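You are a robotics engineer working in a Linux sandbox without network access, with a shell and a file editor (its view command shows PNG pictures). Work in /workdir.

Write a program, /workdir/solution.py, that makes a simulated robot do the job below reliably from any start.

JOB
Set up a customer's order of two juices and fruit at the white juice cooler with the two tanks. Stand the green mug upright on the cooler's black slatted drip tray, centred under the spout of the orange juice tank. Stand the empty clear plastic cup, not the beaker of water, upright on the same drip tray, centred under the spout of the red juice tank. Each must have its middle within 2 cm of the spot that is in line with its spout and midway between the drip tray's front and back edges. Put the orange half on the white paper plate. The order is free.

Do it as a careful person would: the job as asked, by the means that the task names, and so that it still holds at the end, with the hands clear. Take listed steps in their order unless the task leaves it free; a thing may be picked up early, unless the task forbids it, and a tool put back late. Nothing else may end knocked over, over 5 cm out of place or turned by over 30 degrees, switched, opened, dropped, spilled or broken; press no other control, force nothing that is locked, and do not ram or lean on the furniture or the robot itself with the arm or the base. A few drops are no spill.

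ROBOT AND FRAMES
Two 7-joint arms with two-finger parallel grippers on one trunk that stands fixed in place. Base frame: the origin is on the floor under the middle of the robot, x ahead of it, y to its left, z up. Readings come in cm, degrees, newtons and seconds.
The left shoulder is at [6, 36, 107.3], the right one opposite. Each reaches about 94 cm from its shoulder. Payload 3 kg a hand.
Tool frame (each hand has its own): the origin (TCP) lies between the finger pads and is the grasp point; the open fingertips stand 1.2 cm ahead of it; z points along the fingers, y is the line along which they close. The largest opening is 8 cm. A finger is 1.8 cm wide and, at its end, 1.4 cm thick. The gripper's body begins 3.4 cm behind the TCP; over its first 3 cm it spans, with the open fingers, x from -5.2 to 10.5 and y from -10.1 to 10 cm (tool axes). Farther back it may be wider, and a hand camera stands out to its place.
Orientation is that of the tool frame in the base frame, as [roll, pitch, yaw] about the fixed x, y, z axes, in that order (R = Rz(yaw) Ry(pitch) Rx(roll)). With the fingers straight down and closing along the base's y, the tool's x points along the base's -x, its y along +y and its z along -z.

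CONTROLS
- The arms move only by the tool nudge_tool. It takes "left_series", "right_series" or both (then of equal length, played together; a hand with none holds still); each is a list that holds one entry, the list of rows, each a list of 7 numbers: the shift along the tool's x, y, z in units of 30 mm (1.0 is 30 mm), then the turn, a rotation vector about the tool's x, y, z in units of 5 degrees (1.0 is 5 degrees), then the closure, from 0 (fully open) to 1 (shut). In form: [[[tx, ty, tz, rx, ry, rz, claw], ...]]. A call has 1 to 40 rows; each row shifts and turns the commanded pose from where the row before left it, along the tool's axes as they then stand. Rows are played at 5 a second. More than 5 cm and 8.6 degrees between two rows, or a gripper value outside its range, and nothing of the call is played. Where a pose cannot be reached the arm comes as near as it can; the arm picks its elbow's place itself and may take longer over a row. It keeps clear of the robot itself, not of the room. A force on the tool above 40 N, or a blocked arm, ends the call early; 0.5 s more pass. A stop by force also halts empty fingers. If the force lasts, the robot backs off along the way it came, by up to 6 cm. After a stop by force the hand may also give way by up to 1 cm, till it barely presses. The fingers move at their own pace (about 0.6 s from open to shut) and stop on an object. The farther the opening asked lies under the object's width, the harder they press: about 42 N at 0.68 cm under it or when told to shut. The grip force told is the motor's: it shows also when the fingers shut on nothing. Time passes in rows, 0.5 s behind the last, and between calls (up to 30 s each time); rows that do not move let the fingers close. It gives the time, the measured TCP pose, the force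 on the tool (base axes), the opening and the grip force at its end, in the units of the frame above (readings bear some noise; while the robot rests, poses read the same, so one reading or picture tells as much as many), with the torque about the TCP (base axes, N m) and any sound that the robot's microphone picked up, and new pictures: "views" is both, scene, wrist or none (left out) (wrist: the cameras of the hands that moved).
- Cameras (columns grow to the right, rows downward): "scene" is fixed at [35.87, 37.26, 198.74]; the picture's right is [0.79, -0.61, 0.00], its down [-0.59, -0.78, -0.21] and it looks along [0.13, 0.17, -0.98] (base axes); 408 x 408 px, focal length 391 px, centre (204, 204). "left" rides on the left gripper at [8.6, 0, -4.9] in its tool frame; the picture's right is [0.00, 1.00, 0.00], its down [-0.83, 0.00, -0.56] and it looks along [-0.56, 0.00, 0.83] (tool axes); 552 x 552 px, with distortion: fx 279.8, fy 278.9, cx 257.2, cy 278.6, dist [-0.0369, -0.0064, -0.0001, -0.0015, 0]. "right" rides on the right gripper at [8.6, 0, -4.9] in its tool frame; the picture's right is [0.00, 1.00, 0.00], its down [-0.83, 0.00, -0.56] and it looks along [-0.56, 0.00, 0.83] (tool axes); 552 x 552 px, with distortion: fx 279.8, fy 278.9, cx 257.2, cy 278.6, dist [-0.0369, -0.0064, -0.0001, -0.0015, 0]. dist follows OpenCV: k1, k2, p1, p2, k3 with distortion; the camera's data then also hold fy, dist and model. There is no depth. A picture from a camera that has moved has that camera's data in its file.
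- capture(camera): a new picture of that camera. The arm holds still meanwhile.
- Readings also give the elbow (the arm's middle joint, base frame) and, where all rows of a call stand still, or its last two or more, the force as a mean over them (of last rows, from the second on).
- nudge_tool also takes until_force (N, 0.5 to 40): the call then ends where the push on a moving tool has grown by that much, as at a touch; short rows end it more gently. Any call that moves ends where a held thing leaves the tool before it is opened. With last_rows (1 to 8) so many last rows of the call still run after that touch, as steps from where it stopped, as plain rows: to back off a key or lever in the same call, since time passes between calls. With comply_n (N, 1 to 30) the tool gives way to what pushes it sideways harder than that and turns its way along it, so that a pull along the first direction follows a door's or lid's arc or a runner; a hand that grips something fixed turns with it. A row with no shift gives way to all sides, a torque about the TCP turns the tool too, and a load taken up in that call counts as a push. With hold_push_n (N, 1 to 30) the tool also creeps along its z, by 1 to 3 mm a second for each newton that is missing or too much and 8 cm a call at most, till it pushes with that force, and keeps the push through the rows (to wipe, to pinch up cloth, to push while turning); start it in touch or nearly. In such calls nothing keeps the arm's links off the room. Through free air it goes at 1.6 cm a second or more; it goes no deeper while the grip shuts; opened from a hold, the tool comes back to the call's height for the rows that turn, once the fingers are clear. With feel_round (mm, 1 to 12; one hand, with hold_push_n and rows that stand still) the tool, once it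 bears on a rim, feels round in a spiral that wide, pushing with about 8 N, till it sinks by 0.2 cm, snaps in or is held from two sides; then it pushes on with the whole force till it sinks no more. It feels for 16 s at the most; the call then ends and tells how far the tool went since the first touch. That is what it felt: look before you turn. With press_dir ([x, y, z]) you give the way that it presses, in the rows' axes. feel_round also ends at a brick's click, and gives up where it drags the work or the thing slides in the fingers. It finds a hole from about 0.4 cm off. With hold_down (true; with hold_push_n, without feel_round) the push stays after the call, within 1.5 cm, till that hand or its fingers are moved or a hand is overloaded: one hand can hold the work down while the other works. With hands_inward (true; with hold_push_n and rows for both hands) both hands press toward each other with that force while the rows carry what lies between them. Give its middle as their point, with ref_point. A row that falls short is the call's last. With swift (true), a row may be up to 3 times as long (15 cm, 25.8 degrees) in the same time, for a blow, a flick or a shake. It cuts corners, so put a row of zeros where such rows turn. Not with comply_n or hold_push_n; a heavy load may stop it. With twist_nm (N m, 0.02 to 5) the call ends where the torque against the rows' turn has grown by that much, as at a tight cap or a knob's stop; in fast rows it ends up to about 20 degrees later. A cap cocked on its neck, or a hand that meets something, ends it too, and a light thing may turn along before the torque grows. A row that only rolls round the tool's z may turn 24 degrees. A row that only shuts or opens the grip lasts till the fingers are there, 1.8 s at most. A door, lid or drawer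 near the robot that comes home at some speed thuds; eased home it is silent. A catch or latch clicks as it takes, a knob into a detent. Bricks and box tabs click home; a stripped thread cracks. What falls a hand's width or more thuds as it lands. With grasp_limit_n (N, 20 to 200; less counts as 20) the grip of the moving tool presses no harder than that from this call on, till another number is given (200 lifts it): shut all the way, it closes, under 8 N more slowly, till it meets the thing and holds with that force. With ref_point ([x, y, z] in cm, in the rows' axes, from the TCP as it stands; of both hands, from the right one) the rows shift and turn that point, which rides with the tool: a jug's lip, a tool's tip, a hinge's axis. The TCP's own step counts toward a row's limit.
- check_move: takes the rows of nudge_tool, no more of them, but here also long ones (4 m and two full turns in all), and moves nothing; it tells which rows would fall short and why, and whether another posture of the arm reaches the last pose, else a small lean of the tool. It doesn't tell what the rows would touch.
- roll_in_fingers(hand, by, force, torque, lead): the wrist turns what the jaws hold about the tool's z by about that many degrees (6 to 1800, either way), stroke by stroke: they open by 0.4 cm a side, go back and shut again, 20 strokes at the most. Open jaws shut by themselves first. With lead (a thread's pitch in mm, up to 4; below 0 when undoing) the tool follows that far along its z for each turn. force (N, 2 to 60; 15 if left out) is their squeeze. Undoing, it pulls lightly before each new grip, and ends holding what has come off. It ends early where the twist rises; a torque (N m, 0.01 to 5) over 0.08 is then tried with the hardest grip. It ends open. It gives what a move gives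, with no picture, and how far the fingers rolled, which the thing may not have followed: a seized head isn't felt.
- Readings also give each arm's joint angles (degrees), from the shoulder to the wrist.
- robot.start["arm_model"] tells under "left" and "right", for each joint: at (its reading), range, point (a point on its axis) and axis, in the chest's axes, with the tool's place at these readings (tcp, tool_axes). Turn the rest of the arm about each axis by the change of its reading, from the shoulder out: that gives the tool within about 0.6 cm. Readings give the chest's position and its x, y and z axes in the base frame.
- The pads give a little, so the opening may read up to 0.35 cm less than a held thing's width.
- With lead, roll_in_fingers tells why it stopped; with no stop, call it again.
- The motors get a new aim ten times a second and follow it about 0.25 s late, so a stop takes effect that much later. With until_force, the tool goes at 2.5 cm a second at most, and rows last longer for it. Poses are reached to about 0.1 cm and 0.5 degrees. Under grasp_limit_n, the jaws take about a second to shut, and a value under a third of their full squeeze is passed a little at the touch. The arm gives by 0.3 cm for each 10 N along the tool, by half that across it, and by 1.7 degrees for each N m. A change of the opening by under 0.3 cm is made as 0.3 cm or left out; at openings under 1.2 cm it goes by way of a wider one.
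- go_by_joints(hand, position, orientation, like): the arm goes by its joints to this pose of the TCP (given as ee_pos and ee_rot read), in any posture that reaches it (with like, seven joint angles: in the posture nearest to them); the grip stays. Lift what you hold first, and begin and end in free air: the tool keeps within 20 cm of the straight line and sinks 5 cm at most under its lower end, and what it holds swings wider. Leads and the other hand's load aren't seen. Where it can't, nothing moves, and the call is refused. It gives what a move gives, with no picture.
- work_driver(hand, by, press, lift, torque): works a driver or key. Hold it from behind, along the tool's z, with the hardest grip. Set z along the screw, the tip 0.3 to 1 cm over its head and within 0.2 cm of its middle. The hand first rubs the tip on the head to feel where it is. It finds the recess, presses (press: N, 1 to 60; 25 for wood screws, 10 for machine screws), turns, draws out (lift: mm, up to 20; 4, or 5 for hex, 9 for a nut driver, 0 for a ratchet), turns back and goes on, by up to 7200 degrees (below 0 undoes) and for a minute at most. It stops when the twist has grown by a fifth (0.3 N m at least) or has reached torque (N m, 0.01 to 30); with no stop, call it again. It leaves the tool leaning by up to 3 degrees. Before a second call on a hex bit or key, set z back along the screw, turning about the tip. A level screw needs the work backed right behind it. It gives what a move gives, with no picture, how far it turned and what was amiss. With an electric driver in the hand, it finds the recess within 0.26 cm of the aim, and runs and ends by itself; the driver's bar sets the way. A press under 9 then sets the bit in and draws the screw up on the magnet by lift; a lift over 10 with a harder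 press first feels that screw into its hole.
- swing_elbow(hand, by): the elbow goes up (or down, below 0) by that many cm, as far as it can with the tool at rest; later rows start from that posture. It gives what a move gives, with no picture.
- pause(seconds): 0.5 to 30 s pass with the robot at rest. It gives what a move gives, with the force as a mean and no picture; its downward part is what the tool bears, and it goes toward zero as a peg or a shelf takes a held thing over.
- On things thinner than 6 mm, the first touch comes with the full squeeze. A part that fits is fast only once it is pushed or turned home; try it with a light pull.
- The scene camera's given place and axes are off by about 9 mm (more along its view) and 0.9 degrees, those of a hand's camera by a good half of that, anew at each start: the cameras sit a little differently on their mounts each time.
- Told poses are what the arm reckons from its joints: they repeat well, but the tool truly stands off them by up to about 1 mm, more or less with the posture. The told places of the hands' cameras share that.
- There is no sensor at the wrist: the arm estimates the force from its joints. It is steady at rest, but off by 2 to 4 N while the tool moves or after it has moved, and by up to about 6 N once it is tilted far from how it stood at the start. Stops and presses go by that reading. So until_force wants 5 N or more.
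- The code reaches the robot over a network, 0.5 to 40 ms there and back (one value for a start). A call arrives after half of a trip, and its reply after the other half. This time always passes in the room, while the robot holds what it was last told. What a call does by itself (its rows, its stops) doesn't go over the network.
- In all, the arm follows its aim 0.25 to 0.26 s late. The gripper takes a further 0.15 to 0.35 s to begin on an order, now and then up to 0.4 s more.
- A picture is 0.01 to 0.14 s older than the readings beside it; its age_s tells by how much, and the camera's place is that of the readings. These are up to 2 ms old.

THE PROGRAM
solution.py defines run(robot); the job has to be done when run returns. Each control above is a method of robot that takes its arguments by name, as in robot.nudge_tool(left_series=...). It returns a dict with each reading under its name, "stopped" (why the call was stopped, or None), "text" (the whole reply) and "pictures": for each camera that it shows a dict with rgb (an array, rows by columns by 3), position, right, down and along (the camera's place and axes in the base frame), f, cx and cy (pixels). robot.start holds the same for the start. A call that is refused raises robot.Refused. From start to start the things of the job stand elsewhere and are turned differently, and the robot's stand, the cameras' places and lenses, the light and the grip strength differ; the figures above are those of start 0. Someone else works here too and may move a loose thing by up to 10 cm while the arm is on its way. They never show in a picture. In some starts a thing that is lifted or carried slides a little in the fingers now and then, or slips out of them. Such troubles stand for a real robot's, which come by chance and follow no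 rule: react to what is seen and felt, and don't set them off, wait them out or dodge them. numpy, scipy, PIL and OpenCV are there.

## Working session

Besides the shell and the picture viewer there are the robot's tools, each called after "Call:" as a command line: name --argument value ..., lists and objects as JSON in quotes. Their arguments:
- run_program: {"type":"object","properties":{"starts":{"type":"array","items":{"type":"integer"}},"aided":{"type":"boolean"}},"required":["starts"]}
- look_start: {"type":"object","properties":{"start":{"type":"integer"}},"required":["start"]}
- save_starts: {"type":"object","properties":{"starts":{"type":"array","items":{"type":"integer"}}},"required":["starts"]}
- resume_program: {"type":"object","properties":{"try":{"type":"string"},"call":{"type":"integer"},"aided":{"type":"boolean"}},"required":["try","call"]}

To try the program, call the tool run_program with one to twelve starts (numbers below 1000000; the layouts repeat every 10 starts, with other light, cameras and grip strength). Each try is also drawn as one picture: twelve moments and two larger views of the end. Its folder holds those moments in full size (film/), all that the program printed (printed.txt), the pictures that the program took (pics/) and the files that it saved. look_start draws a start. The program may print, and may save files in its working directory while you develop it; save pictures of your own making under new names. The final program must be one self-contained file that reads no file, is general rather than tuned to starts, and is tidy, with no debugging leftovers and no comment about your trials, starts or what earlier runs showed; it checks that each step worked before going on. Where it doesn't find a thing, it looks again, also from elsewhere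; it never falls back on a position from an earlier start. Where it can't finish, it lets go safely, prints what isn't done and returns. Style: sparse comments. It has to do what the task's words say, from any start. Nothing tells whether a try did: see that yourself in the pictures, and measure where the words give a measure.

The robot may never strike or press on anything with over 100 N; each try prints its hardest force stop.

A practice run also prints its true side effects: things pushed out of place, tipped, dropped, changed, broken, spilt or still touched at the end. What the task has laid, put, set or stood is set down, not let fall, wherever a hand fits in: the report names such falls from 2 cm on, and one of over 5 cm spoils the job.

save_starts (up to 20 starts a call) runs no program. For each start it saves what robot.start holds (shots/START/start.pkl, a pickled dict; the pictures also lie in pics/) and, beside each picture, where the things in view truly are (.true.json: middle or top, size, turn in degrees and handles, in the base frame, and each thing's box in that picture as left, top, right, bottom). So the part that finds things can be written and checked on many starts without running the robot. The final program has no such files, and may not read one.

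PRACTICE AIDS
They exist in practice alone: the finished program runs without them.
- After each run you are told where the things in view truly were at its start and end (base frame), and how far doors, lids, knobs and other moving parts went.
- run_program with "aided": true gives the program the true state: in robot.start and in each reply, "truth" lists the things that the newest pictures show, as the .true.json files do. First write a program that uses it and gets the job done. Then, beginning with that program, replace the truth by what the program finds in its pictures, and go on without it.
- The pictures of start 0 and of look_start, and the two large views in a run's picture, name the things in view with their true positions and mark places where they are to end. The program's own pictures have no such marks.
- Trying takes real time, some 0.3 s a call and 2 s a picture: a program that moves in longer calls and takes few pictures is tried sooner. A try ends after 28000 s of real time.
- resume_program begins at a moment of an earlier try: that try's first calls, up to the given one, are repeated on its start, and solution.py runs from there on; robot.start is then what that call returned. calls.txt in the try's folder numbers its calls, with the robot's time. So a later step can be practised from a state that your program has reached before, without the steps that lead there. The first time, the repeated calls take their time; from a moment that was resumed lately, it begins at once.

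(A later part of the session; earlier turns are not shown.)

View /workdir/dev/v.png

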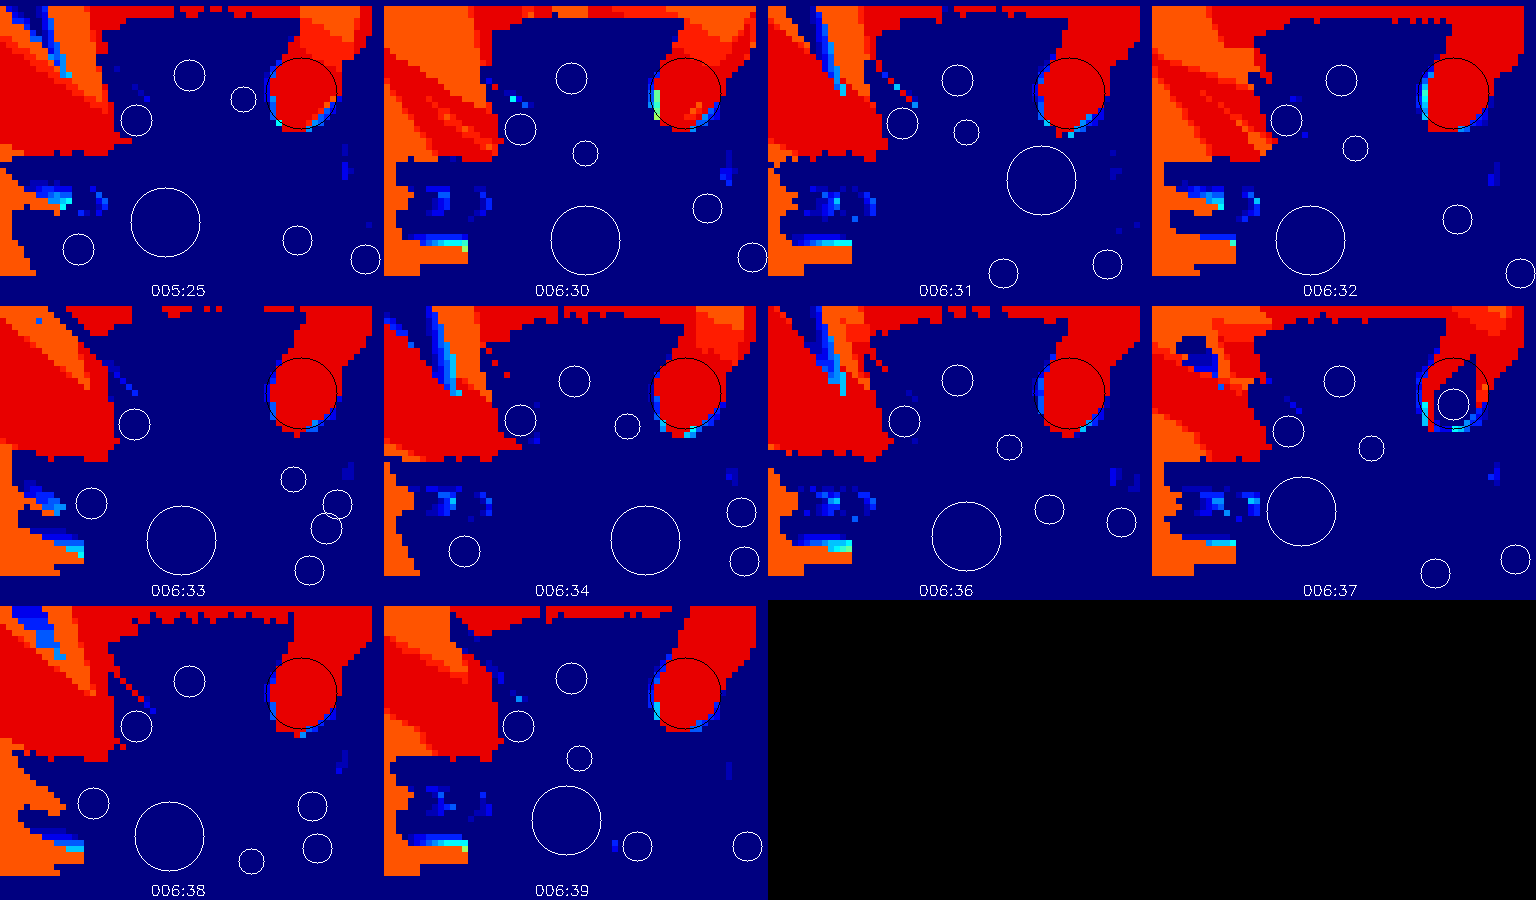

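```bash
cd /workdir && ls -la . src dev && wc -l src/*.py && cat src/a_head.py
```

```text
.:
total 64
drwxr-xr-x  9 agent agent  4096 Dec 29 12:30 .
drwxr-xr-x 22 root  root   4096 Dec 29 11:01 ..
drwxr-xr-x  2 agent agent  4096 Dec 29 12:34 dev
drwxr-xr-x  2 agent agent  4096 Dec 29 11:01 pics
drwxr-xr-x 15 agent agent  4096 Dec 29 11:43 runs
drwxr-xr-x 22 agent agent  4096 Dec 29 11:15 shots
-rw-r--r--  1 agent agent 27720 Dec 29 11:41 solution.py
drwxr-xr-x  2 agent agent  4096 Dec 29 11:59 src
drwxr-xr-x  2 agent agent  4096 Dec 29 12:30 src_v1
drwxr-xr-x  3 agent agent  4096 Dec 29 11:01 start0

dev:
total 12752
drwxr-xr-x 2 agent agent    4096 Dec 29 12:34 .
drwxr-xr-x 9 agent agent    4096 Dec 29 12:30 ..
-rw-r--r-- 1 agent agent    1917 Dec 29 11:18 base.py
-rw-r--r-- 1 agent agent     652 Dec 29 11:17 cams.py
-rw-r--r-- 1 agent agent     182 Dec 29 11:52 film.py
-rw-r--r-- 1 agent agent    1471 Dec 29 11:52 fk.py
-rw-r--r-- 1 agent agent    1510 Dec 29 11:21 geo.py
-rw-r--r-- 1 agent agent    1567 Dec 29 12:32 lib.py
-rw-r--r-- 1 agent agent 3735310 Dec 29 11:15 m_left.png
-rw-r--r-- 1 agent agent 4125243 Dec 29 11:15 m_right.png
-rw-r--r-- 1 agent agent 2668820 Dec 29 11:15 m_scene.png
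-rw-r--r-- 1 agent agent     715 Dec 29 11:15 mont.py
-rw-r--r-- 1 agent agent    2190 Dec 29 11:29 padcal.py
-rw-r--r-- 1 agent agent 1430741 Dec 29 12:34 rooms.pkl
-rw-r--r-- 1 agent agent     441 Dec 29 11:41 showshots.py
-rw-r--r-- 1 agent agent     671 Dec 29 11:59 t1.py
-rw-r--r-- 1 agent agent     834 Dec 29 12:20 t10.py
-rw-r--r-- 1 agent agent    1046 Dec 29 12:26 t11.py
-rw-r--r-- 1 agent agent     702 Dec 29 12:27 t12.py
-rw-r--r-- 1 agent agent    1558 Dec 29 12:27 t13.py
-rw-r--r-- 1 agent agent     826 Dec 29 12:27 t14.py
-rw-r--r-- 1 agent agent     689 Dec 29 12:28 t15.py
-rw-r--r-- 1 agent agent    1413 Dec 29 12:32 t16.py
-rw-r--r-- 1 agent agent    1368 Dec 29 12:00 t2.py
-rw-r--r-- 1 agent agent    1214 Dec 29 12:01 t3.py
-rw-r--r-- 1 agent agent     542 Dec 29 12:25 t4.py
-rw-r--r-- 1 agent agent     856 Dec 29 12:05 t5.py
-rw-r--r-- 1 agent agent    1541 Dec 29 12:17 t6.py
-rw-r--r-- 1 agent agent     580 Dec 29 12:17 t7.py
-rw-r--r-- 1 agent agent     901 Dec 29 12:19 t8.py
-rw-r--r-- 1 agent agent     596 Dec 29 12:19 t9.py
-rw-r--r-- 1 agent agent    1087 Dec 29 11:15 tab.py
-rw-r--r-- 1 agent agent   92275 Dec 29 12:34 v.png
-rw-r--r-- 1 agent agent  877721 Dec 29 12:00 v1.png

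src:
total 72
drwxr-xr-x 2 agent agent  4096 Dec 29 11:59 .
drwxr-xr-x 9 agent agent  4096 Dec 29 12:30 ..
-rw-r--r-- 1 agent agent  6150 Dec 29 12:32 a_head.py
-rw-r--r-- 1 agent agent 18526 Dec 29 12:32 b_eyes.py
-rw-r--r-- 1 agent agent 10823 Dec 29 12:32 c_room.py
-rw-r--r-- 1 agent agent 20088 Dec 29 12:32 d_job.py
-rw-r--r-- 1 agent agent  3741 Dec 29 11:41 z_aid.py
  179 src/a_head.py
  361 src/b_eyes.py
  215 src/c_room.py
  428 src/d_job.py
   58 src/z_aid.py
 1241 total
"""Stands the mug and the clear cup under the juice cooler's spouts and puts the orange half on the plate.

Lengths are in cm, angles in degrees. Planning is done in the cooler's frame: the origin lies on the
floor under the middle of the drip tray, x points into the counter, y along it to the left, z up.
"""
import functools
import heapq
import itertools
from collections import namedtuple

import cv2
import numpy as np
from scipy import ndimage, optimize, spatial
from scipy.spatial.transform import Rotation

HANDS = ("left", "right")
UP = np.array([0.0, 0.0, 1.0])

COUNTER_Z = 80.0
COUNTER_EDGE = -7.5
TRAY_Z = 84.2
TRAY_HALF = np.array([5.3, 18.9])
SLAT_PITCH = 1.1
PADDLE_X, PADDLE_Z = 4.0, 99.9
SPOUT_SPREAD = 10.0
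PLATE_FLOOR = 0.45
COOLER_BOXES = (
    ((-5.5, -19.3, 0.0), (6.0, 19.3, TRAY_Z)),
    ((5.7, -20.2, 0.0), (42.0, 20.2, 108.5)),
    ((0.2, -20.2, 108.0), (38.0, 20.2, 144.0)),
)
SPOUT_BOXES = (
    ((3.5, -1.3, 99.7), (6.0, 1.3, 108.0)),
    ((1.3, -1.3, 104.5), (4.0, 1.3, 108.0)),
)

Kind = namedtuple("Kind", "radius height ring")
KINDS = {
    "cup": Kind(3.75, 9.6, 3.63),
    "mug": Kind(3.9, 9.5, 3.9),
    "orange": Kind(3.4, 3.4, 3.4),
    "plate": Kind(8.9, 1.8, 8.85),
    "beaker": Kind(4.0, 12.0, 3.9),
}
WATER_LEVEL = 8.9
HANDLE_REACH = 7.7
HANDLE_LOOP = np.array([(5.3, 8.0), (6.6, 7.2), (7.15, 5.5), (6.6, 3.8), (5.3, 3.0)])
CUP_TAPER, CUP_BASE = 5.5, 2.83
MAX_OPENING = 8.0


class Trouble(Exception):
    """A step did not work; the job looks again and tries anew."""


class Blocked(Trouble):
    """A thing cannot be moved as things stand."""


def turned(spin):
    return cv2.Rodrigues(np.asarray(spin, float))[0]


def about_z(angle):
    return turned(np.radians(angle) * UP)


def toward(angle):
    angle = np.radians(angle)
    return np.stack([np.cos(angle), np.sin(angle), np.zeros_like(angle)], axis=-1)


def bearing(vector):
    return np.degrees(np.arctan2(vector[1], vector[0]))


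def angle_between(a, b):
    return abs((a - b + 180) % 360 - 180)


def unit(vector):
    return vector / max(np.linalg.norm(vector), 1e-9)


def lattice(*axes):
    return np.stack(np.meshgrid(*axes, indexing="ij"), axis=-1).astype(float)


def attitude(heading, tilt, lean=0.0, camera_on_top=False):
    """Tool axes for fingers that point `tilt` off straight down, towards `heading`."""
    axes = Rotation.from_euler("yxz", [180 - tilt, lean, heading], degrees=True).as_matrix()
    return axes @ about_z(180) if camera_on_top else axes


class Pose(namedtuple("Pose", "p R")):
    def moved(self, shift):
        return Pose(self.p + shift, self.R)

    def at(self, x=None, y=None, z=None):
        return Pose(np.array([old if new is None else new for old, new in zip(self.p, (x, y, z))]), self.R)

    def out(self, points):
        return points @ self.R.T + self.p

    def into(self, points):
        return (points - self.p) @ self.R

    def turn_to(self, other):
        return Rotation.from_matrix(self.R.T @ other.R).as_rotvec()

    def relative(self, other):
        return Pose(self.into(other.p), self.R.T @ other.R)

    def then(self, other):
        return Pose(self.out(other.p), self.R @ other.R)

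    def steps_to(self, other, step, turn):
        spin = self.turn_to(other)
        count = max(np.linalg.norm(other.p - self.p) / step, np.degrees(np.linalg.norm(spin)) / turn)
        count = max(1, int(np.ceil(count)))
        return [Pose(self.p + (other.p - self.p) * part, self.R @ turned(spin * part))
                for part in np.arange(1, count + 1) / count]

    def along(self, way, step, turn):
        return [pose for a, b in zip([self, *way], way) for pose in a.steps_to(b, step, turn)]


class Thing(namedtuple("Thing", "name foot handle", defaults=(None,))):
    """`foot` is the middle of the underside, `handle` the bearing of the mug's handle."""

    @property
    def kind(self):
        return KINDS[self.name]

    @property
    def middle(self):
        """The foot of the middle of its outline, handle and all."""
        return self.foot if self.handle is None else self.foot + (HANDLE_REACH - self.kind.radius) / 2 * toward(self.handle)

    def pillars(self):
        """Upright cylinders (foot, radius, height) that enclose it."""
        body = [(self.foot, self.kind.radius, self.kind.height)]
        if self.handle is None:
            return body
        return body + [(self.foot + reach * toward(self.handle), 1.0, 9.0) for reach in (5.0, HANDLE_REACH - 1.0)]

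    def points(self):
        ring = toward(np.arange(0, 360, 30.0))
        return np.vstack([foot + radius * ring + z * UP
                          for foot, radius, height in self.pillars() for z in (0, height / 2, height)])


# ---------------------------------------------------------------- the robot's shape

def box_points(low, high, step=2.0):
    return lattice(*[np.linspace(a, b, 2 + int((b - a) / step)) for a, b in zip(low, high)]).reshape(-1, 3)


PALM = box_points((-2.0, -10.1, -10.0), (2.0, 10.1, -3.5), 2.6)
HAND_POINTS = np.vstack([
    PALM,
    box_points((-5.2, -1.7, -8.3), (-3.0, 1.7, -4.3)),
    [(x, y, z) for x, z in ((5.0, -7.8), (7.5, -6.3), (9.2, -4.6), (10.6, -6.6), (9.0, -8.2)) for y in (-1.6, 1.6)],
])
WRIST_BALLS = np.array([(0, 0, -13, 4.7), (0, 0, -17, 4.7), (0, 0, -21, 4.7), (0, 0, -25, 4.7), (0, -7, -14, 2.8)])
# The forearm as balls: how far along the sixth joint's axis, how far back from the wrist, and the radius.
FOREARM_BALLS = np.array([(0, 0, 5.5), (-7.5, 0, 5.5), (-7.5, 9, 4.0), (-4, 17, 5.5), (0, 24, 6.0), (0, 31, 6.5), (0, 38, 9.0)])
WRIST_BACK, WRIST_OFFSET, ARM_SPAN = 20.7, 8.8, (18.0, 71.9)
CAMERA_AT = np.array([8.6, 0.0, -4.9])


def finger_parts(opening):
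    """Corner points of both fingers' tips and shanks in the tool frame."""
    parts = []
    for side in (-1, 1):
        tip = lattice((-0.9, 0.9), opening / 2 + np.array([0.0, 1.45]), (-0.6, 1.2)).reshape(-1, 3)
        knuckle = lattice((-1.2, 1.2), opening / 2 + np.array([0.9, 2.7]), (-3.4, -2.0)).reshape(-1, 3)
        parts += [tip * (1, side, 1), np.vstack([tip[(tip[:, 2] < 0) & (tip[:, 1] > opening / 2)], knuckle]) * (1, side, 1)]
    return parts
```

```bash
cd /workdir && cat src/b_eyes.py
```

```text
# ---------------------------------------------------------------- pictures

def blurred(image, sigma):
    return cv2.GaussianBlur(image, (0, 0), sigma)


def sample(layer, pixels):
    flat = np.resize(pixels.astype(np.float32).reshape(-1, 2), (pixels.size // 2048 + 1, 1024, 2))
    values = cv2.remap(layer, flat, None, cv2.INTER_LINEAR, borderMode=cv2.BORDER_REPLICATE)
    return values.reshape(-1, *layer.shape[2:])[:pixels.size // 2].reshape(*pixels.shape[:-1], *layer.shape[2:])


def normals_of(line):
    """Unit vectors across a run of pixels."""
    along = np.gradient(line, axis=-2)
    return along[..., ::-1] * (1, -1) / (np.linalg.norm(along, axis=-1, keepdims=True) + 1e-9)


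def polish(score, guess, scales):
    """Climbs to the nearest maximum of `score`."""
    simplex = np.vstack([guess, guess + np.diag(scales)])
    best = optimize.minimize(lambda values: -score(values), guess, method="Nelder-Mead",
                             options=dict(initial_simplex=simplex, xatol=0.01, fatol=1e-4))
    return best.x, -best.fun


class View:
    """A picture with its camera's lens and its pose in the given frame."""

    def __init__(self, picture, frame):
        self.rgb = picture["rgb"].astype(np.float32)
        self.shade = np.log(self.rgb.mean(axis=2) + 8)
        axes = np.column_stack([picture[key] for key in ("right", "down", "along")])
        self.camera = frame.relative(Pose(np.array(picture["position"]), axes))
        self.focus = np.array([picture["f"], picture.get("fy", picture["f"])])
        self.centre = np.array([picture["cx"], picture["cy"]])
        self.lens = picture.get("dist", np.zeros(5))
        self.free = np.zeros(self.shade.shape, np.float32)
        self.free[3:-3, 3:-3] = 1

    def image_of(self, local):
        k1, k2, p1, p2, k3 = self.lens
        depth = np.maximum(local[..., 2], 0.01)
        x, y = np.clip(local[..., 0] / depth, -9, 9), np.clip(local[..., 1] / depth, -9, 9)
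        square = np.minimum(x * x + y * y, 2.5)
        radial = 1 + square * (k1 + square * (k2 + square * k3))
        bent = np.stack([x * radial + 2 * p1 * x * y + p2 * (square + 2 * x * x),
                         y * radial + 2 * p2 * x * y + p1 * (square + 2 * y * y)], axis=-1)
        return bent * self.focus + self.centre

    def pixels(self, points):
        return self.image_of(self.camera.into(points))

    def sees(self, points):
        return sample(self.free, self.pixels(points)) > 0.5

    def grain(self):
        """How the edges and lines run at each pixel, as a doubled angle; faint ones count nearly in full."""
        dy, dx = np.gradient(blurred(self.shade, 0.85))
        noise = np.percentile(dx * dx + dy * dy, 35)
        tensor = blurred(np.dstack([dx * dx - dy * dy, 2 * dx * dy, dx * dx + dy * dy]), 1.4)
        return tensor[..., :2] / (tensor[..., 2:] + noise) * self.free[..., None]

    def tints(self):
        red, green, blue = np.moveaxis(blurred(self.rgb, 0.8), 2, 0)
        orange = np.minimum((red - blue) / (red + 10) - 0.4, (red - green) / (red + 10) - 0.15)
        return {"mug": np.clip(((green - np.maximum(red, blue)) / (green + 10) - 0.12) / 0.15, 0, 1),
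                "orange": np.clip(orange / 0.15, 0, 1), "water": np.log((blue + 8) / (red + 8))}

    def follows(self, line):
        """How well the picture's edges follow each run of points."""
        at = self.pixels(line)
        x, y = np.moveaxis(normals_of(at), -1, 0)
        grain = sample(self.grain, at)
        return (grain[..., 0] * (x * x - y * y) + grain[..., 1] * 2 * x * y).mean(axis=-1)

    def shows(self, layer, points):
        return sample(layer * self.free, self.pixels(points)).mean(axis=-1)

    def beside(self, points, margin):
        """0 where these points' hull shows, and `margin` pixels round it; else 1."""
        outline = cv2.convexHull(self.pixels(points).reshape(-1, 2).round().astype(np.int32))
        return cv2.polylines(cv2.fillConvexPoly(np.ones_like(self.free), outline, 0), [outline], True, 0, 2 * margin + 1)

    def mask_hand(self, pose, opening):
        for part in [*finger_parts(opening), box_points((-3, -5.5, -3.4), (2.9, 5.5, -3.0))]:
            self.free *= self.beside(pose.out(part), 4)


def camera_fix(view, pose, opening):
    """How a hand's camera really sits on its mount, from where the dark finger pads show, and how well that fits."""
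    inner, outer = opening / 2 + 0.35, opening / 2 + 1.02
    corners = np.array([(0.96, inner, 0.85), (0.96, outer, 0.85), (0.96, outer, -0.61),
                        (-0.96, outer, -0.61), (-0.96, inner, -0.61)])
    pad = np.vstack([np.linspace(a, b, count + 2)[1:-1] for a, b, count in zip(corners, corners[1:], (4, 10, 10, 4))])
    pads = view.camera.into(pose.out(np.stack([pad, pad[::-1] * (1, -1, 1)])))
    across = normals_of(view.image_of(pads))

    def contrast(shade, local, reach):
        at = view.image_of(local)
        step = sample(shade, at + reach * across) - sample(shade, at - reach * across)
        return np.tanh(step / 0.8).mean(axis=-1)

    shifts = lattice(*[np.arange(-1.8, 1.81, 0.15)] * 3).reshape(-1, 1, 1, 3)
    rough = contrast(blurred(view.shade, 2), pads - shifts, 4.0).min(axis=-1)
    shade = blurred(view.shade, 1)
    values, fit = polish(lambda v: contrast(shade, Pose(v[:3], about_z(v[3])).into(pads), 1.5).mean(),
                         np.r_[shifts[rough.argmax()].ravel(), 0.0], (0.08, 0.08, 0.08, 0.4))
    return Pose(values[:3], about_z(values[3])), fit


# ---------------------------------------------------------------- finding the cooler

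def find_tray(views):
    """The cooler's frame, roughly, from the slats of its drip tray; None if they don't show."""
    cell = 0.25
    plane = lattice(np.arange(15, 125, cell), np.arange(-100, 100, cell), [TRAY_Z])[:, :, 0]
    ripples = []
    for view in views:
        shade = sample(view.shade, view.pixels(plane))
        ripples.append(np.clip(shade - blurred(shade, 2), -0.15, 0.15) * view.sees(plane))
    window = lattice(*[np.arange(-24.0, 25)] * 2, [0])[:, :, 0]
    best = (0.3, None)
    for heading in np.arange(-85.0, 86, 5):
        phase = (2 * np.pi / SLAT_PITCH * plane @ toward(heading + 90)).astype(np.float32)
        wave = np.dstack([np.cos(phase), np.sin(phase)])
        strength = np.max([np.linalg.norm(blurred(ripple[..., None] * wave, 5)[::4, ::4], axis=2) for ripple in ripples], 0)
        beyond = (np.abs(window @ about_z(heading))[..., :2] - TRAY_HALF).max(axis=2)
        inside, around = beyond < -0.7, (beyond > 0.7) & (beyond < 4)
        fit = cv2.filter2D(np.tanh(strength / 0.03), -1, inside / inside.sum() - around / around.sum())
        if fit.max() > best[0]:
            best = fit.max(), Pose(plane[::4, ::4].reshape(-1, 3)[fit.argmax()] * (1, 1, 0), about_z(heading))
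    return best[1]


def cooler_edges(spread):
    """Pairs of points on the dark and the light side of the tray's and the paddles' edges."""
    back, side = TRAY_HALF
    edges = [((back, -16, TRAY_Z), (back, 16, TRAY_Z), (0.4, 0, 0)), ((-back, -16, TRAY_Z), (-back, 16, TRAY_Z), (0.3, 0, 0))]
    for sign in (1, -1):
        y = sign * spread
        edges += [((-4, sign * side, TRAY_Z), (4, sign * side, TRAY_Z), (0, sign * 0.35, 0)),
                  ((PADDLE_X, y - 0.7, PADDLE_Z), (PADDLE_X, y + 0.7, PADDLE_Z), (0, 0, -0.4))]
        edges += [((PADDLE_X, y + 1.1 * way, PADDLE_Z + 0.5), (PADDLE_X, y + 1.1 * way, PADDLE_Z + 3), (0, 0.4 * way, 0))
                  for way in (1, -1)]
    return np.array([[np.linspace(a, b, 8) + way * np.array(lighter) for a, b, lighter in edges] for way in (-1, 1)])


def fit_cooler(view):
    """From a view of its front: the cooler's frame and the y of each juice's spout, or None."""
    def contrast(shade, points):
        values = sample(shade, view.pixels(points))
        return np.tanh((values[..., 1, :, :] - values[..., 0, :, :]) / 0.5).mean(axis=(-1, -2))

    def frame(values):
        return Pose(np.array([values[0], values[1], 0.0]), about_z(values[2]))

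    shade, shifts = blurred(view.shade, 1), lattice(*[np.arange(-6, 6.1, 0.3)] * 2, [0]).reshape(-1, 1, 1, 1, 3)
    fits = []
    for turn in np.arange(-7.5, 7.6, 1.5):
        rough = contrast(shade, cooler_edges(SPOUT_SPREAD) @ about_z(turn).T + shifts)
        fits.append(polish(lambda v: contrast(shade, frame(v).out(cooler_edges(v[3]))),
                           np.r_[shifts[rough.argmax()].ravel()[:2], turn, SPOUT_SPREAD], (0.15, 0.15, 0.7, 0.15)))
    values, fit = max(fits, key=lambda found: found[1])
    site, yellowness = frame(values), {}
    for y in (values[3], -values[3]):
        tank = site.out(box_points((1, y - 5, 110.5), (1, y + 5, 114)))
        if fit < 0.65 or not view.sees(tank).any():
            return None
        red, green, blue = np.median(sample(view.rgb, view.pixels(tank[view.sees(tank)])), axis=0)
        yellowness[y] = (green - blue) / (red + 1)
    if max(yellowness.values()) - min(yellowness.values()) < 0.08:
        return None
    return site, dict(zip(("red", "orange"), sorted(yellowness, key=yellowness.get)))


# ---------------------------------------------------------------- finding the things

def arc(feet, radius, height, middle, half, count):
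    angles = np.asarray(middle)[..., None] + half * (np.arange(count) * 2 + 1 - count) / count
    return feet[:, None] + radius * toward(angles) + height * UP


def wall_outline(view, feet, low, high, height):
    """The two side lines of an upright cone, and the bearing and half the width of the wall that shows."""
    eye = view.camera.p - feet
    facing = bearing(eye.T)
    half = np.degrees(np.arccos(np.minimum((low + (high - low) * eye[:, 2] / height) / np.hypot(*eye[:, :2].T), 1)))
    part = np.linspace(0.15, 0.9, 6)[:, None]
    sides = [feet[:, None] + (low + (high - low) * part) * toward(facing + way * half)[:, None] + height * part * UP
             for way in (1, -1)]
    return sides, facing, half


def vessel_fit(view, feet, low, high, height):
    sides, facing, half = wall_outline(view, feet, low, high, height)
    return 0.7 * view.follows(arc(feet, high, height, 0.0, 180, 28)) + 0.15 * sum(map(view.follows, sides))


def cup_fit(view, feet):
    """A faint rim and sides; on the tray the cup also lightens the dark slots behind it."""
    _, height, ring = KINDS["cup"]
    edges = vessel_fit(view, feet, CUP_BASE, ring, height)
    if feet[0, 2] < TRAY_Z - 1:
        return edges
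    pitch = int(SLAT_PITCH * view.focus[0] / np.linalg.norm(feet.mean(axis=0) - view.camera.p)) | 1
    slots = cv2.morphologyEx(blurred(view.shade, 0.7), cv2.MORPH_OPEN, np.ones((pitch, pitch)))
    _, facing, half = wall_outline(view, feet, CUP_BASE, ring, height)
    inside, outside = (sample(slots, view.pixels(np.hstack([arc(feet, CUP_BASE + way, 0.0, facing, 75, 8),
                                                            arc(feet, CUP_BASE + 0.2 + way, 2.0, facing, 2 * half[:, None], 2)])))
                       for way in (-0.5, 0.5))
    return 0.6 * edges + 0.55 * np.tanh((inside - outside) / 0.4).mean(axis=-1)


def beaker_fit(view, feet):
    """A taller clear vessel with a water surface that is bluer than what is round it."""
    _, height, ring = KINDS["beaker"]
    facing, blue = bearing((view.camera.p - feet).T), view.tints["water"]
    wall = np.hstack([arc(feet, CUP_BASE, z, facing, 60, 4) for z in (3.0, 5.5)])
    surface, around = (view.shows(blue, arc(feet, radius, WATER_LEVEL, 0.0, 180, 8)) for radius in (2.4, 5.0))
    water = np.tanh((surface - np.maximum(view.shows(blue, wall), around)) / 0.04)
    return (0.5 * vessel_fit(view, feet, CUP_BASE, ring, height) + 0.25 * view.follows(arc(feet, 3.3, WATER_LEVEL, 0.0, 180, 20))
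            + 0.2 * view.follows(arc(feet, CUP_BASE, 0.0, facing, 75, 8)) + 0.25 * water)


def mug_fit(view, feet):
    """A rim over a green wall, with no green inside it."""
    radius, height, _ = KINDS["mug"]
    facing, green = bearing((view.camera.p - feet).T), view.tints["mug"]
    wall = np.hstack([arc(feet, radius, z, facing, 60, 5) for z in (3.0, 7.5)])
    colour = view.shows(green, wall) - view.shows(green, arc(feet, 2.6, height, 0.0, 180, 8))
    return 0.5 * vessel_fit(view, feet, radius - 0.2, radius, height) + 0.5 * colour


def plate_fit(view, feet):
    """A rim that is lighter inside than outside."""
    _, height, ring = KINDS["plate"]
    rim = arc(feet, ring, height, 0.0, 180, 32)
    seen = view.sees(rim)
    inside, outside = (sample(view.shade, view.pixels(arc(feet, ring + way, height, 0.0, 180, 32))) for way in (-0.6, 0.6))
    lighter = (np.tanh((inside - outside) / 0.15) * seen).mean(axis=-1)
    return (view.follows(rim) + lighter) / 2 / np.maximum(seen.mean(axis=-1), 0.45)


def dome_outline(view, feet, radius):
    sight = feet - view.camera.p
    span = np.linalg.norm(sight, axis=1)[:, None, None]
    sight = sight[:, None] / span
    level = np.cross(sight, UP)
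    level /= np.linalg.norm(level, axis=-1, keepdims=True) + 1e-9
    around = toward(np.arange(0, 360, 18.0))
    ball = around[:, :1] * level + around[:, 1:2] * np.cross(level, sight)
    ball = ball * np.sqrt(np.maximum(1 - (radius / span) ** 2, 0)) - sight * radius / span
    base = around[:, :1] * level + around[:, 1:2] * np.cross(UP, level)
    return feet[:, None] + radius * np.where(ball[..., 2:] > 0, ball, base)


def orange_fit(view, feet):
    """Orange inside a dome's outline and not around it."""
    shows = [view.shows(view.tints["orange"], dome_outline(view, feet, KINDS["orange"].radius * scale))
             for scale in (0.5, 0.85, 0.97, 1.05, 1.2)]
    return sum(shows[:3]) / 3 - sum(shows[3:]) / 2


FITS = {"plate": plate_fit, "orange": orange_fit, "mug": mug_fit, "beaker": beaker_fit, "cup": cup_fit}
FOUND = {"plate": 0.48, "orange": 0.35, "mug": 0.45, "beaker": 0.35, "cup": 0.47}
SURE = {"plate": 0.5, "orange": 0.55, "mug": 0.72, "cup": 0.52}
COUNTER_GRID = lattice(np.arange(COUNTER_EDGE, 54, 0.4), np.arange(21, 102, 0.4), [COUNTER_Z])[:, :, 0]
TRAY_GRID = lattice(np.arange(-5, 3, 0.4), np.arange(-18, 18, 0.4), [TRAY_Z])[:, :, 0]


def fit_map(view, name, feet, taken):
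    """The fit at each of these feet that no other thing has taken, and the share of the thing that would show there."""
    flat, kind = feet.reshape(-1, 3), KINDS[name]
    share = view.sees(arc(flat, kind.radius, kind.height, 0.0, 180, 12)).mean(axis=1)
    share[share < 0.3] = 0
    for other in taken:
        if "plate" not in (name, other.name):
            share[np.linalg.norm((flat - other.foot)[:, :2], axis=1) < 6] = 0
    fit = np.zeros(len(flat))
    if share.any():
        fit[share > 0] = FITS[name](view, flat[share > 0])
    return fit.reshape(feet.shape[:-1]), share.reshape(feet.shape[:-1])


def agreed_map(views, name, feet, taken):
    """The fit over several views; the near ones count most."""
    total, weight = 0.0, 0.25
    for view in views:
        fit, share = fit_map(view, name, feet, taken)
        share = share * np.minimum(45 / np.linalg.norm(feet - view.camera.p, axis=-1), 1.2) ** 3
        total, weight = total + ndimage.maximum_filter(fit * share, 3), weight + ndimage.maximum_filter(share, 3)
    return blurred(total / weight, 0.6)


def search(views, name, taken, grids):
    """The thing wherever it stands on these grids of feet, or None."""
    best = (FOUND[name], None)
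    for feet in grids:
        score = agreed_map(views, name, feet, taken)
        if name == "cup" and feet is COUNTER_GRID:
            score[ndimage.maximum_filter(agreed_map(views, "beaker", feet, taken), 9) > score - 0.1] = 0
        if score.max() > best[0]:
            best = score.max(), feet.reshape(-1, 3)[score.argmax()]
    if best[1] is None:
        return None
    return Thing(name, best[1], handle_bearing(views, best[1]) if name == "mug" else None)


def pinpoint(view, thing, reach, taken):
    """The thing as one close view shows it, within `reach` of where it should be, or None."""
    name, offsets = thing.name, np.arange(-reach, reach + 0.01, 0.25)
    around = thing.foot + lattice(offsets, offsets, [0]).reshape(-1, 3)
    on_tray = (np.abs(around[:, :2]) < TRAY_HALF).all(axis=1)
    on_counter = (around[:, 0] > COUNTER_EDGE) & (around[:, 1] > TRAY_HALF[1] + 2)
    best = (SURE[name], None)
    for feet, z in ((around[on_tray], TRAY_Z), (around[on_counter], COUNTER_Z)):
        feet[:, 2] = z
        fit = fit_map(view, name, feet, taken)[0] if len(feet) else np.zeros(1)
        if fit.max() > best[0] - 0.15:
            place, top = polish(lambda xy: FITS[name](view, np.array([[*xy, z]]))[0], feet[fit.argmax(), :2], (0.1, 0.1))
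            if top > best[0]:
                best = top, np.array([*place, z])
    if best[1] is None:
        return None
    return Thing(name, best[1], handle_bearing([view], best[1], thing.handle) if name == "mug" else None)


def handle_bearing(views, foot, expected=None):
    """Where green shows beside the mug's body."""
    bearings = np.arange(-180.0, 180, 5)
    loop = foot + toward(bearings)[:, None] * HANDLE_LOOP[:, :1] + HANDLE_LOOP[:, 1:] * UP
    body = Thing("mug", foot).points()
    votes = sum(view.shows((view.tints["mug"] - 0.4) * view.beside(body, 3), loop) for view in views)
    votes = ndimage.gaussian_filter1d(votes, 1.0, mode="wrap")
    if expected is None:
        return bearings[votes.argmax()]
    return bearings[(votes - 0.004 * angle_between(bearings, expected)).argmax()] if votes.max() > 0.2 else expected


def bare_counter(view):
    """The pixels that show nothing but the steel top: smooth, of its hue and joined to its front strip."""
    top = box_points((COUNTER_EDGE + 1, 21, COUNTER_Z), (56, 112, COUNTER_Z), 3)
    top = top[view.sees(top)]
    if len(top) < 20:
        return np.zeros_like(view.free)
    at = view.pixels(top)
    dy, dx = np.gradient(blurred(view.shade, 1.3))
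    slope = np.hypot(dx, dy)
    hue = np.log(blurred(view.rgb, 2) + 8)
    hue -= hue.mean(axis=2, keepdims=True)
    smooth = ((slope < 0.008 + 2 * np.median(sample(slope, at))) & (view.free > view.beside(top, 6))
              & (np.linalg.norm(hue - np.median(sample(hue, at), axis=0), axis=2) < 0.12))
    smooth = ndimage.binary_opening(smooth, iterations=3)
    parts, _ = ndimage.label(smooth)
    column, row = at[top[:, 0] < max(top[:, 0].min() + 6, 14)].round().astype(int).T
    return ndimage.binary_dilation(np.isin(parts, parts[row, column]) & smooth, iterations=2).astype(np.float32)
```

```bash
cd /workdir && cat src/c_room.py
```

```text
# ---------------------------------------------------------------- what is in the way

def outside_by(beyond):
    return np.linalg.norm(np.maximum(beyond, 0), axis=-1) + np.minimum(beyond.max(axis=-1), 0)


class Room:
    """Distances to the cooler, to the known things and to whatever else stands on the counter."""

    CELL = 1.5
    VOXELS = lattice(np.arange(COUNTER_EDGE + 3, 63, CELL), np.arange(24, 116, CELL), np.arange(COUNTER_Z + 0.5, 106, CELL))

    def __init__(self):
        self.spouts = {}
        self.things = {}
        self.empty, self.filled, self.hidden = np.zeros((3, *self.VOXELS.shape[:-1]), bool)
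        self.gather_clutter()

    def others(self, name):
        return [thing for key, thing in self.things.items() if key != name]

    def carve(self, view):
        """Space is empty where the bare counter shows through it; known things hide what lies behind them."""
        plain = view.free.copy()
        for thing in self.things.values():
            plain *= view.beside(thing.points(), 5) if view.sees(thing.points()).any() else 1
        plain *= view.beside(box_points((*COOLER_BOXES[1][0][:2], COUNTER_Z), COOLER_BOXES[1][1], 10), 5)
        at = view.pixels(self.VOXELS)
        bare, shown = sample(bare_counter(view), at) > 0.5, sample(plain, at) > 0.5
        self.empty |= bare & shown
        self.filled |= shown
        self.hidden |= view.sees(self.VOXELS) & ~shown
        for thing in self.things.values():
            self.empty |= np.linalg.norm((self.VOXELS - thing.foot)[..., :2], axis=-1) < thing.kind.radius + 1.5
        self.gather_clutter()

    def gather_clutter(self):
        unseen = ~self.hidden & (self.VOXELS[..., 2] < 102)
        standing = np.logical_and.accumulate(~self.empty & (self.filled | unseen), axis=2)
        self.clutter = spatial.cKDTree(self.VOXELS[standing])

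    def boxes(self):
        return [*COOLER_BOXES, *((np.add(low, (0, y, 0)), np.add(high, (0, y, 0)))
                                 for y in self.spouts.values() for low, high in SPOUT_BOXES)]

    def distance(self, points, skip=()):
        least = self.clutter.query(points, distance_upper_bound=12)[0] - self.CELL / 2
        for low, high in self.boxes():
            least = np.minimum(least, outside_by(np.maximum(low - points, points - high)))
        for thing in self.things.values():
            for foot, radius, height in () if thing.name in skip else thing.pillars():
                away = points - foot
                beyond = np.stack([np.hypot(away[..., 0], away[..., 1]) - radius, away[..., 2] - height], axis=-1)
                least = np.minimum(least, outside_by(beyond))
        return least

    def over_counter(self, points):
        return np.hypot(np.maximum(COUNTER_EDGE - points[..., 0], 0), np.maximum(points[..., 2] - COUNTER_Z, 0))

    def hand_gaps(self, poses, opening, skip=()):
        """The gap that the hand keeps at each pose."""
        body, balls = placed(poses, HAND_POINTS), placed(poses, WRIST_BALLS[:, :3])
        return np.hstack([self.distance(placed(poses, np.vstack(finger_parts(opening))), skip),
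                          self.distance(body, skip), self.over_counter(body),
                          np.minimum(self.distance(balls, skip), self.over_counter(balls)) - WRIST_BALLS[:, 3]]).min(axis=1)


def placed(poses, points):
    return np.array([pose.out(points) for pose in poses])


# ---------------------------------------------------------------- moving

class Arm:
    def __init__(self, job, hand):
        self.job, self.hand = job, hand
        self.model = {key: np.array(value) for key, value in job.robot.start["arm_model"][hand].items()}
        self.chest = Pose(np.array(job.state["chest position"]), np.array(job.state["chest axes"]).T)
        self.claw = 0.0
        self.parked = False
        self.fix, self.fix_fit = Pose(np.zeros(3), np.eye(3)), 0.5

    def reading(self, name):
        return self.job.state[f"{self.hand}_{name}"]

    @property
    def pose(self):
        axes = Rotation.from_euler("xyz", self.reading("ee_rot"), degrees=True).as_matrix()
        return self.job.site.relative(Pose(np.array(self.reading("ee_pos")), axes))

    def view(self, picture=None):
        view = View(picture or self.job.robot.capture(camera=self.hand)["pictures"][self.hand], self.job.site)
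        opening = self.reading("width")
        if opening > MAX_OPENING - 0.3:
            self.fix, self.fix_fit = max((self.fix, self.fix_fit), camera_fix(view, self.pose, opening), key=lambda f: f[1])
        view.camera = view.camera.then(self.fix)
        view.mask_hand(self.pose, opening)
        return view

    def ease(self, pose):
        """How far the arm is from being fully folded or fully stretched."""
        inward = self.job.site.into(self.chest.out(self.model["point"][0])) - (pose.p - WRIST_BACK * pose.R[:, 2])
        along = inward @ pose.R[:, 2]
        span = np.hypot(along, np.sqrt(max(inward @ inward - along ** 2, 0)) - WRIST_OFFSET)
        return min(span - ARM_SPAN[0], ARM_SPAN[1] - span)

    def chain(self, joints):
        """The joints' points and axes and the tool's pose at these joint angles."""
        link, points, axes = self.job.site.relative(self.chest), [], []
        for point, axis, angle in zip(self.model["point"], self.model["axis"], np.radians(joints - self.model["at"])):
            points.append(link.out(point))
            axes.append(link.R @ axis)
            turn = turned(axis * angle)
            link = link.then(Pose(point - turn @ point, turn))
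        return np.array(points), np.array(axes), link.then(Pose(self.model["tcp"], self.model["tool_axes"].T))

    def postures(self, way):
        """The joint angles along the way, as the arm moves them as little as it can; None if it falls short."""
        joints, (low, high) = np.array(self.reading("joint angles")), self.model["range"].T
        found = [joints]
        for goal in self.pose.along(way, 2.5, 6):
            for _ in range(8):
                points, axes, tool = self.chain(joints)
                miss = np.r_[(goal.p - tool.p) / 100, tool.R @ tool.turn_to(goal)]
                if np.linalg.norm(miss) < 0.004:
                    break
                effect = np.vstack([np.cross(axes, tool.p - points).T / 100, axes.T])
                for _ in range(2):
                    step = np.degrees(effect.T @ np.linalg.solve(effect @ effect.T + 1e-4 * np.eye(6), miss))
                    effect = effect * ((joints + step > low) & (joints + step < high))
                joints = np.clip(joints + step, low, high)
            if np.linalg.norm(miss) > 0.015:
                return None
            found.append(joints)
        return found

    def forearm_gap(self, way):
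        """The least gap that the forearm keeps on the way; getting away from a tight start counts as clear."""
        postures = self.postures(way)
        if postures is None:
            return -np.inf
        balls = np.array([points[5] + FOREARM_BALLS[:, :2] @ (axes[5], axes[4] * np.sign(axes[4] @ (points[3] - points[5])))
                          for points, axes, _ in map(self.chain, postures)])
        gaps = (np.minimum(self.job.room.distance(balls), self.job.room.over_counter(balls)) - FOREARM_BALLS[:, 2]).min(axis=1)
        return gaps[min(np.argmax(np.append(np.diff(gaps) < -0.05, True)), len(gaps) - 1):].min()

    def rows(self, poses):
        return [[*map(float, a.into(b.p) / 3), *map(float, np.degrees(a.turn_to(b)) / 5), self.claw]
                for a, b in zip([self.pose, *poses], poses)]

    def can_follow(self, way):
        try:
            reply = self.job.robot.check_move(**{f"{self.hand}_series": [self.rows(way)]})
        except self.job.robot.Refused:
            return False
        return "fall short" not in reply["text"]

    def play(self, rows, **options):
        self.parked = False
        for first in range(0, len(rows), 40):
            try:
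                self.job.state = self.job.robot.nudge_tool(**{f"{self.hand}_series": [rows[first:first + 40]]}, **options)
            except self.job.robot.Refused as refusal:
                return str(refusal)
            if self.job.state["stopped"]:
                return self.job.state["stopped"]
        return None

    def move(self, way, step=4.0, **options):
        """Follows the way and tells why it was stopped, if it was."""
        return self.play(self.rows(self.pose.along(way, step, 1.9 * step)), **options)

    def arrived(self, pose, within=0.6):
        now = self.pose
        return np.linalg.norm(now.p - pose.p) < within and np.degrees(np.linalg.norm(now.turn_to(pose))) < 5 * within

    def go(self, way, step=4.0, within=0.6):
        stopped = self.move(way, step)
        if not stopped and not self.arrived(way[-1], within / 2) and self.arrived(way[-1], 4.0):
            stopped = self.move(way[-1:], step / 2)
        if stopped or not self.arrived(way[-1], within):
            raise Trouble(f"the {self.hand} hand did not get there ({stopped or 'out of reach'})")

    def set_opening(self, opening, **options):
        self.claw = 1 - opening / MAX_OPENING
        self.play([[0, 0, 0, 0, 0, 0, self.claw]] * 3, **options)

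    def ways_to(self, goal):
        """Ways for the empty hand: direct, over the top, and round through the aisle."""
        start = self.pose
        high = max(start.p[2], goal.p[2])
        shapes = [[start, goal], [start, start.at(z=high), goal.at(z=high), goal]]
        for z, lane in itertools.product((high, max(high, 110) + 2), (None, -14.0, -22.0)):
            first, last = (pose.at(x=lane and min(lane, pose.p[0]), z=z) for pose in (start, goal))
            shapes += [[start, first, last, goal], [start, start.at(z=z), first, last, goal.at(z=z), goal]]
        for shape in shapes:
            half = len(shape) // 2
            before, after = shape[half - 1], shape[half]
            middle = Pose((before.p + after.p) / 2, before.R @ turned(before.turn_to(after) / 2))
            yield [*shape[1:half], middle, *shape[half:]]
            if np.linalg.norm(before.turn_to(after)) > np.radians(100):
                yield [*shape[1:half], Pose(middle.p, middle.R @ about_z(180)), *shape[half:]]

    def clear_ways(self, goal, opening):
        """Those of the ways on which the hand keeps its distance."""
        start, room = self.pose, self.job.room
        needed = min(2.0, room.hand_gaps([start, goal], opening).min() - 0.3)
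        clear = (way for way in self.ways_to(goal) if room.hand_gaps(start.along(way, 2.5, 10), opening).min() > needed)
        return itertools.islice(clear, 5)

    def route(self, goal):
        return next((way for way in self.clear_ways(goal, self.reading("width"))
                     if self.forearm_gap(way) > 1.5 and self.can_follow(way)), None)
```

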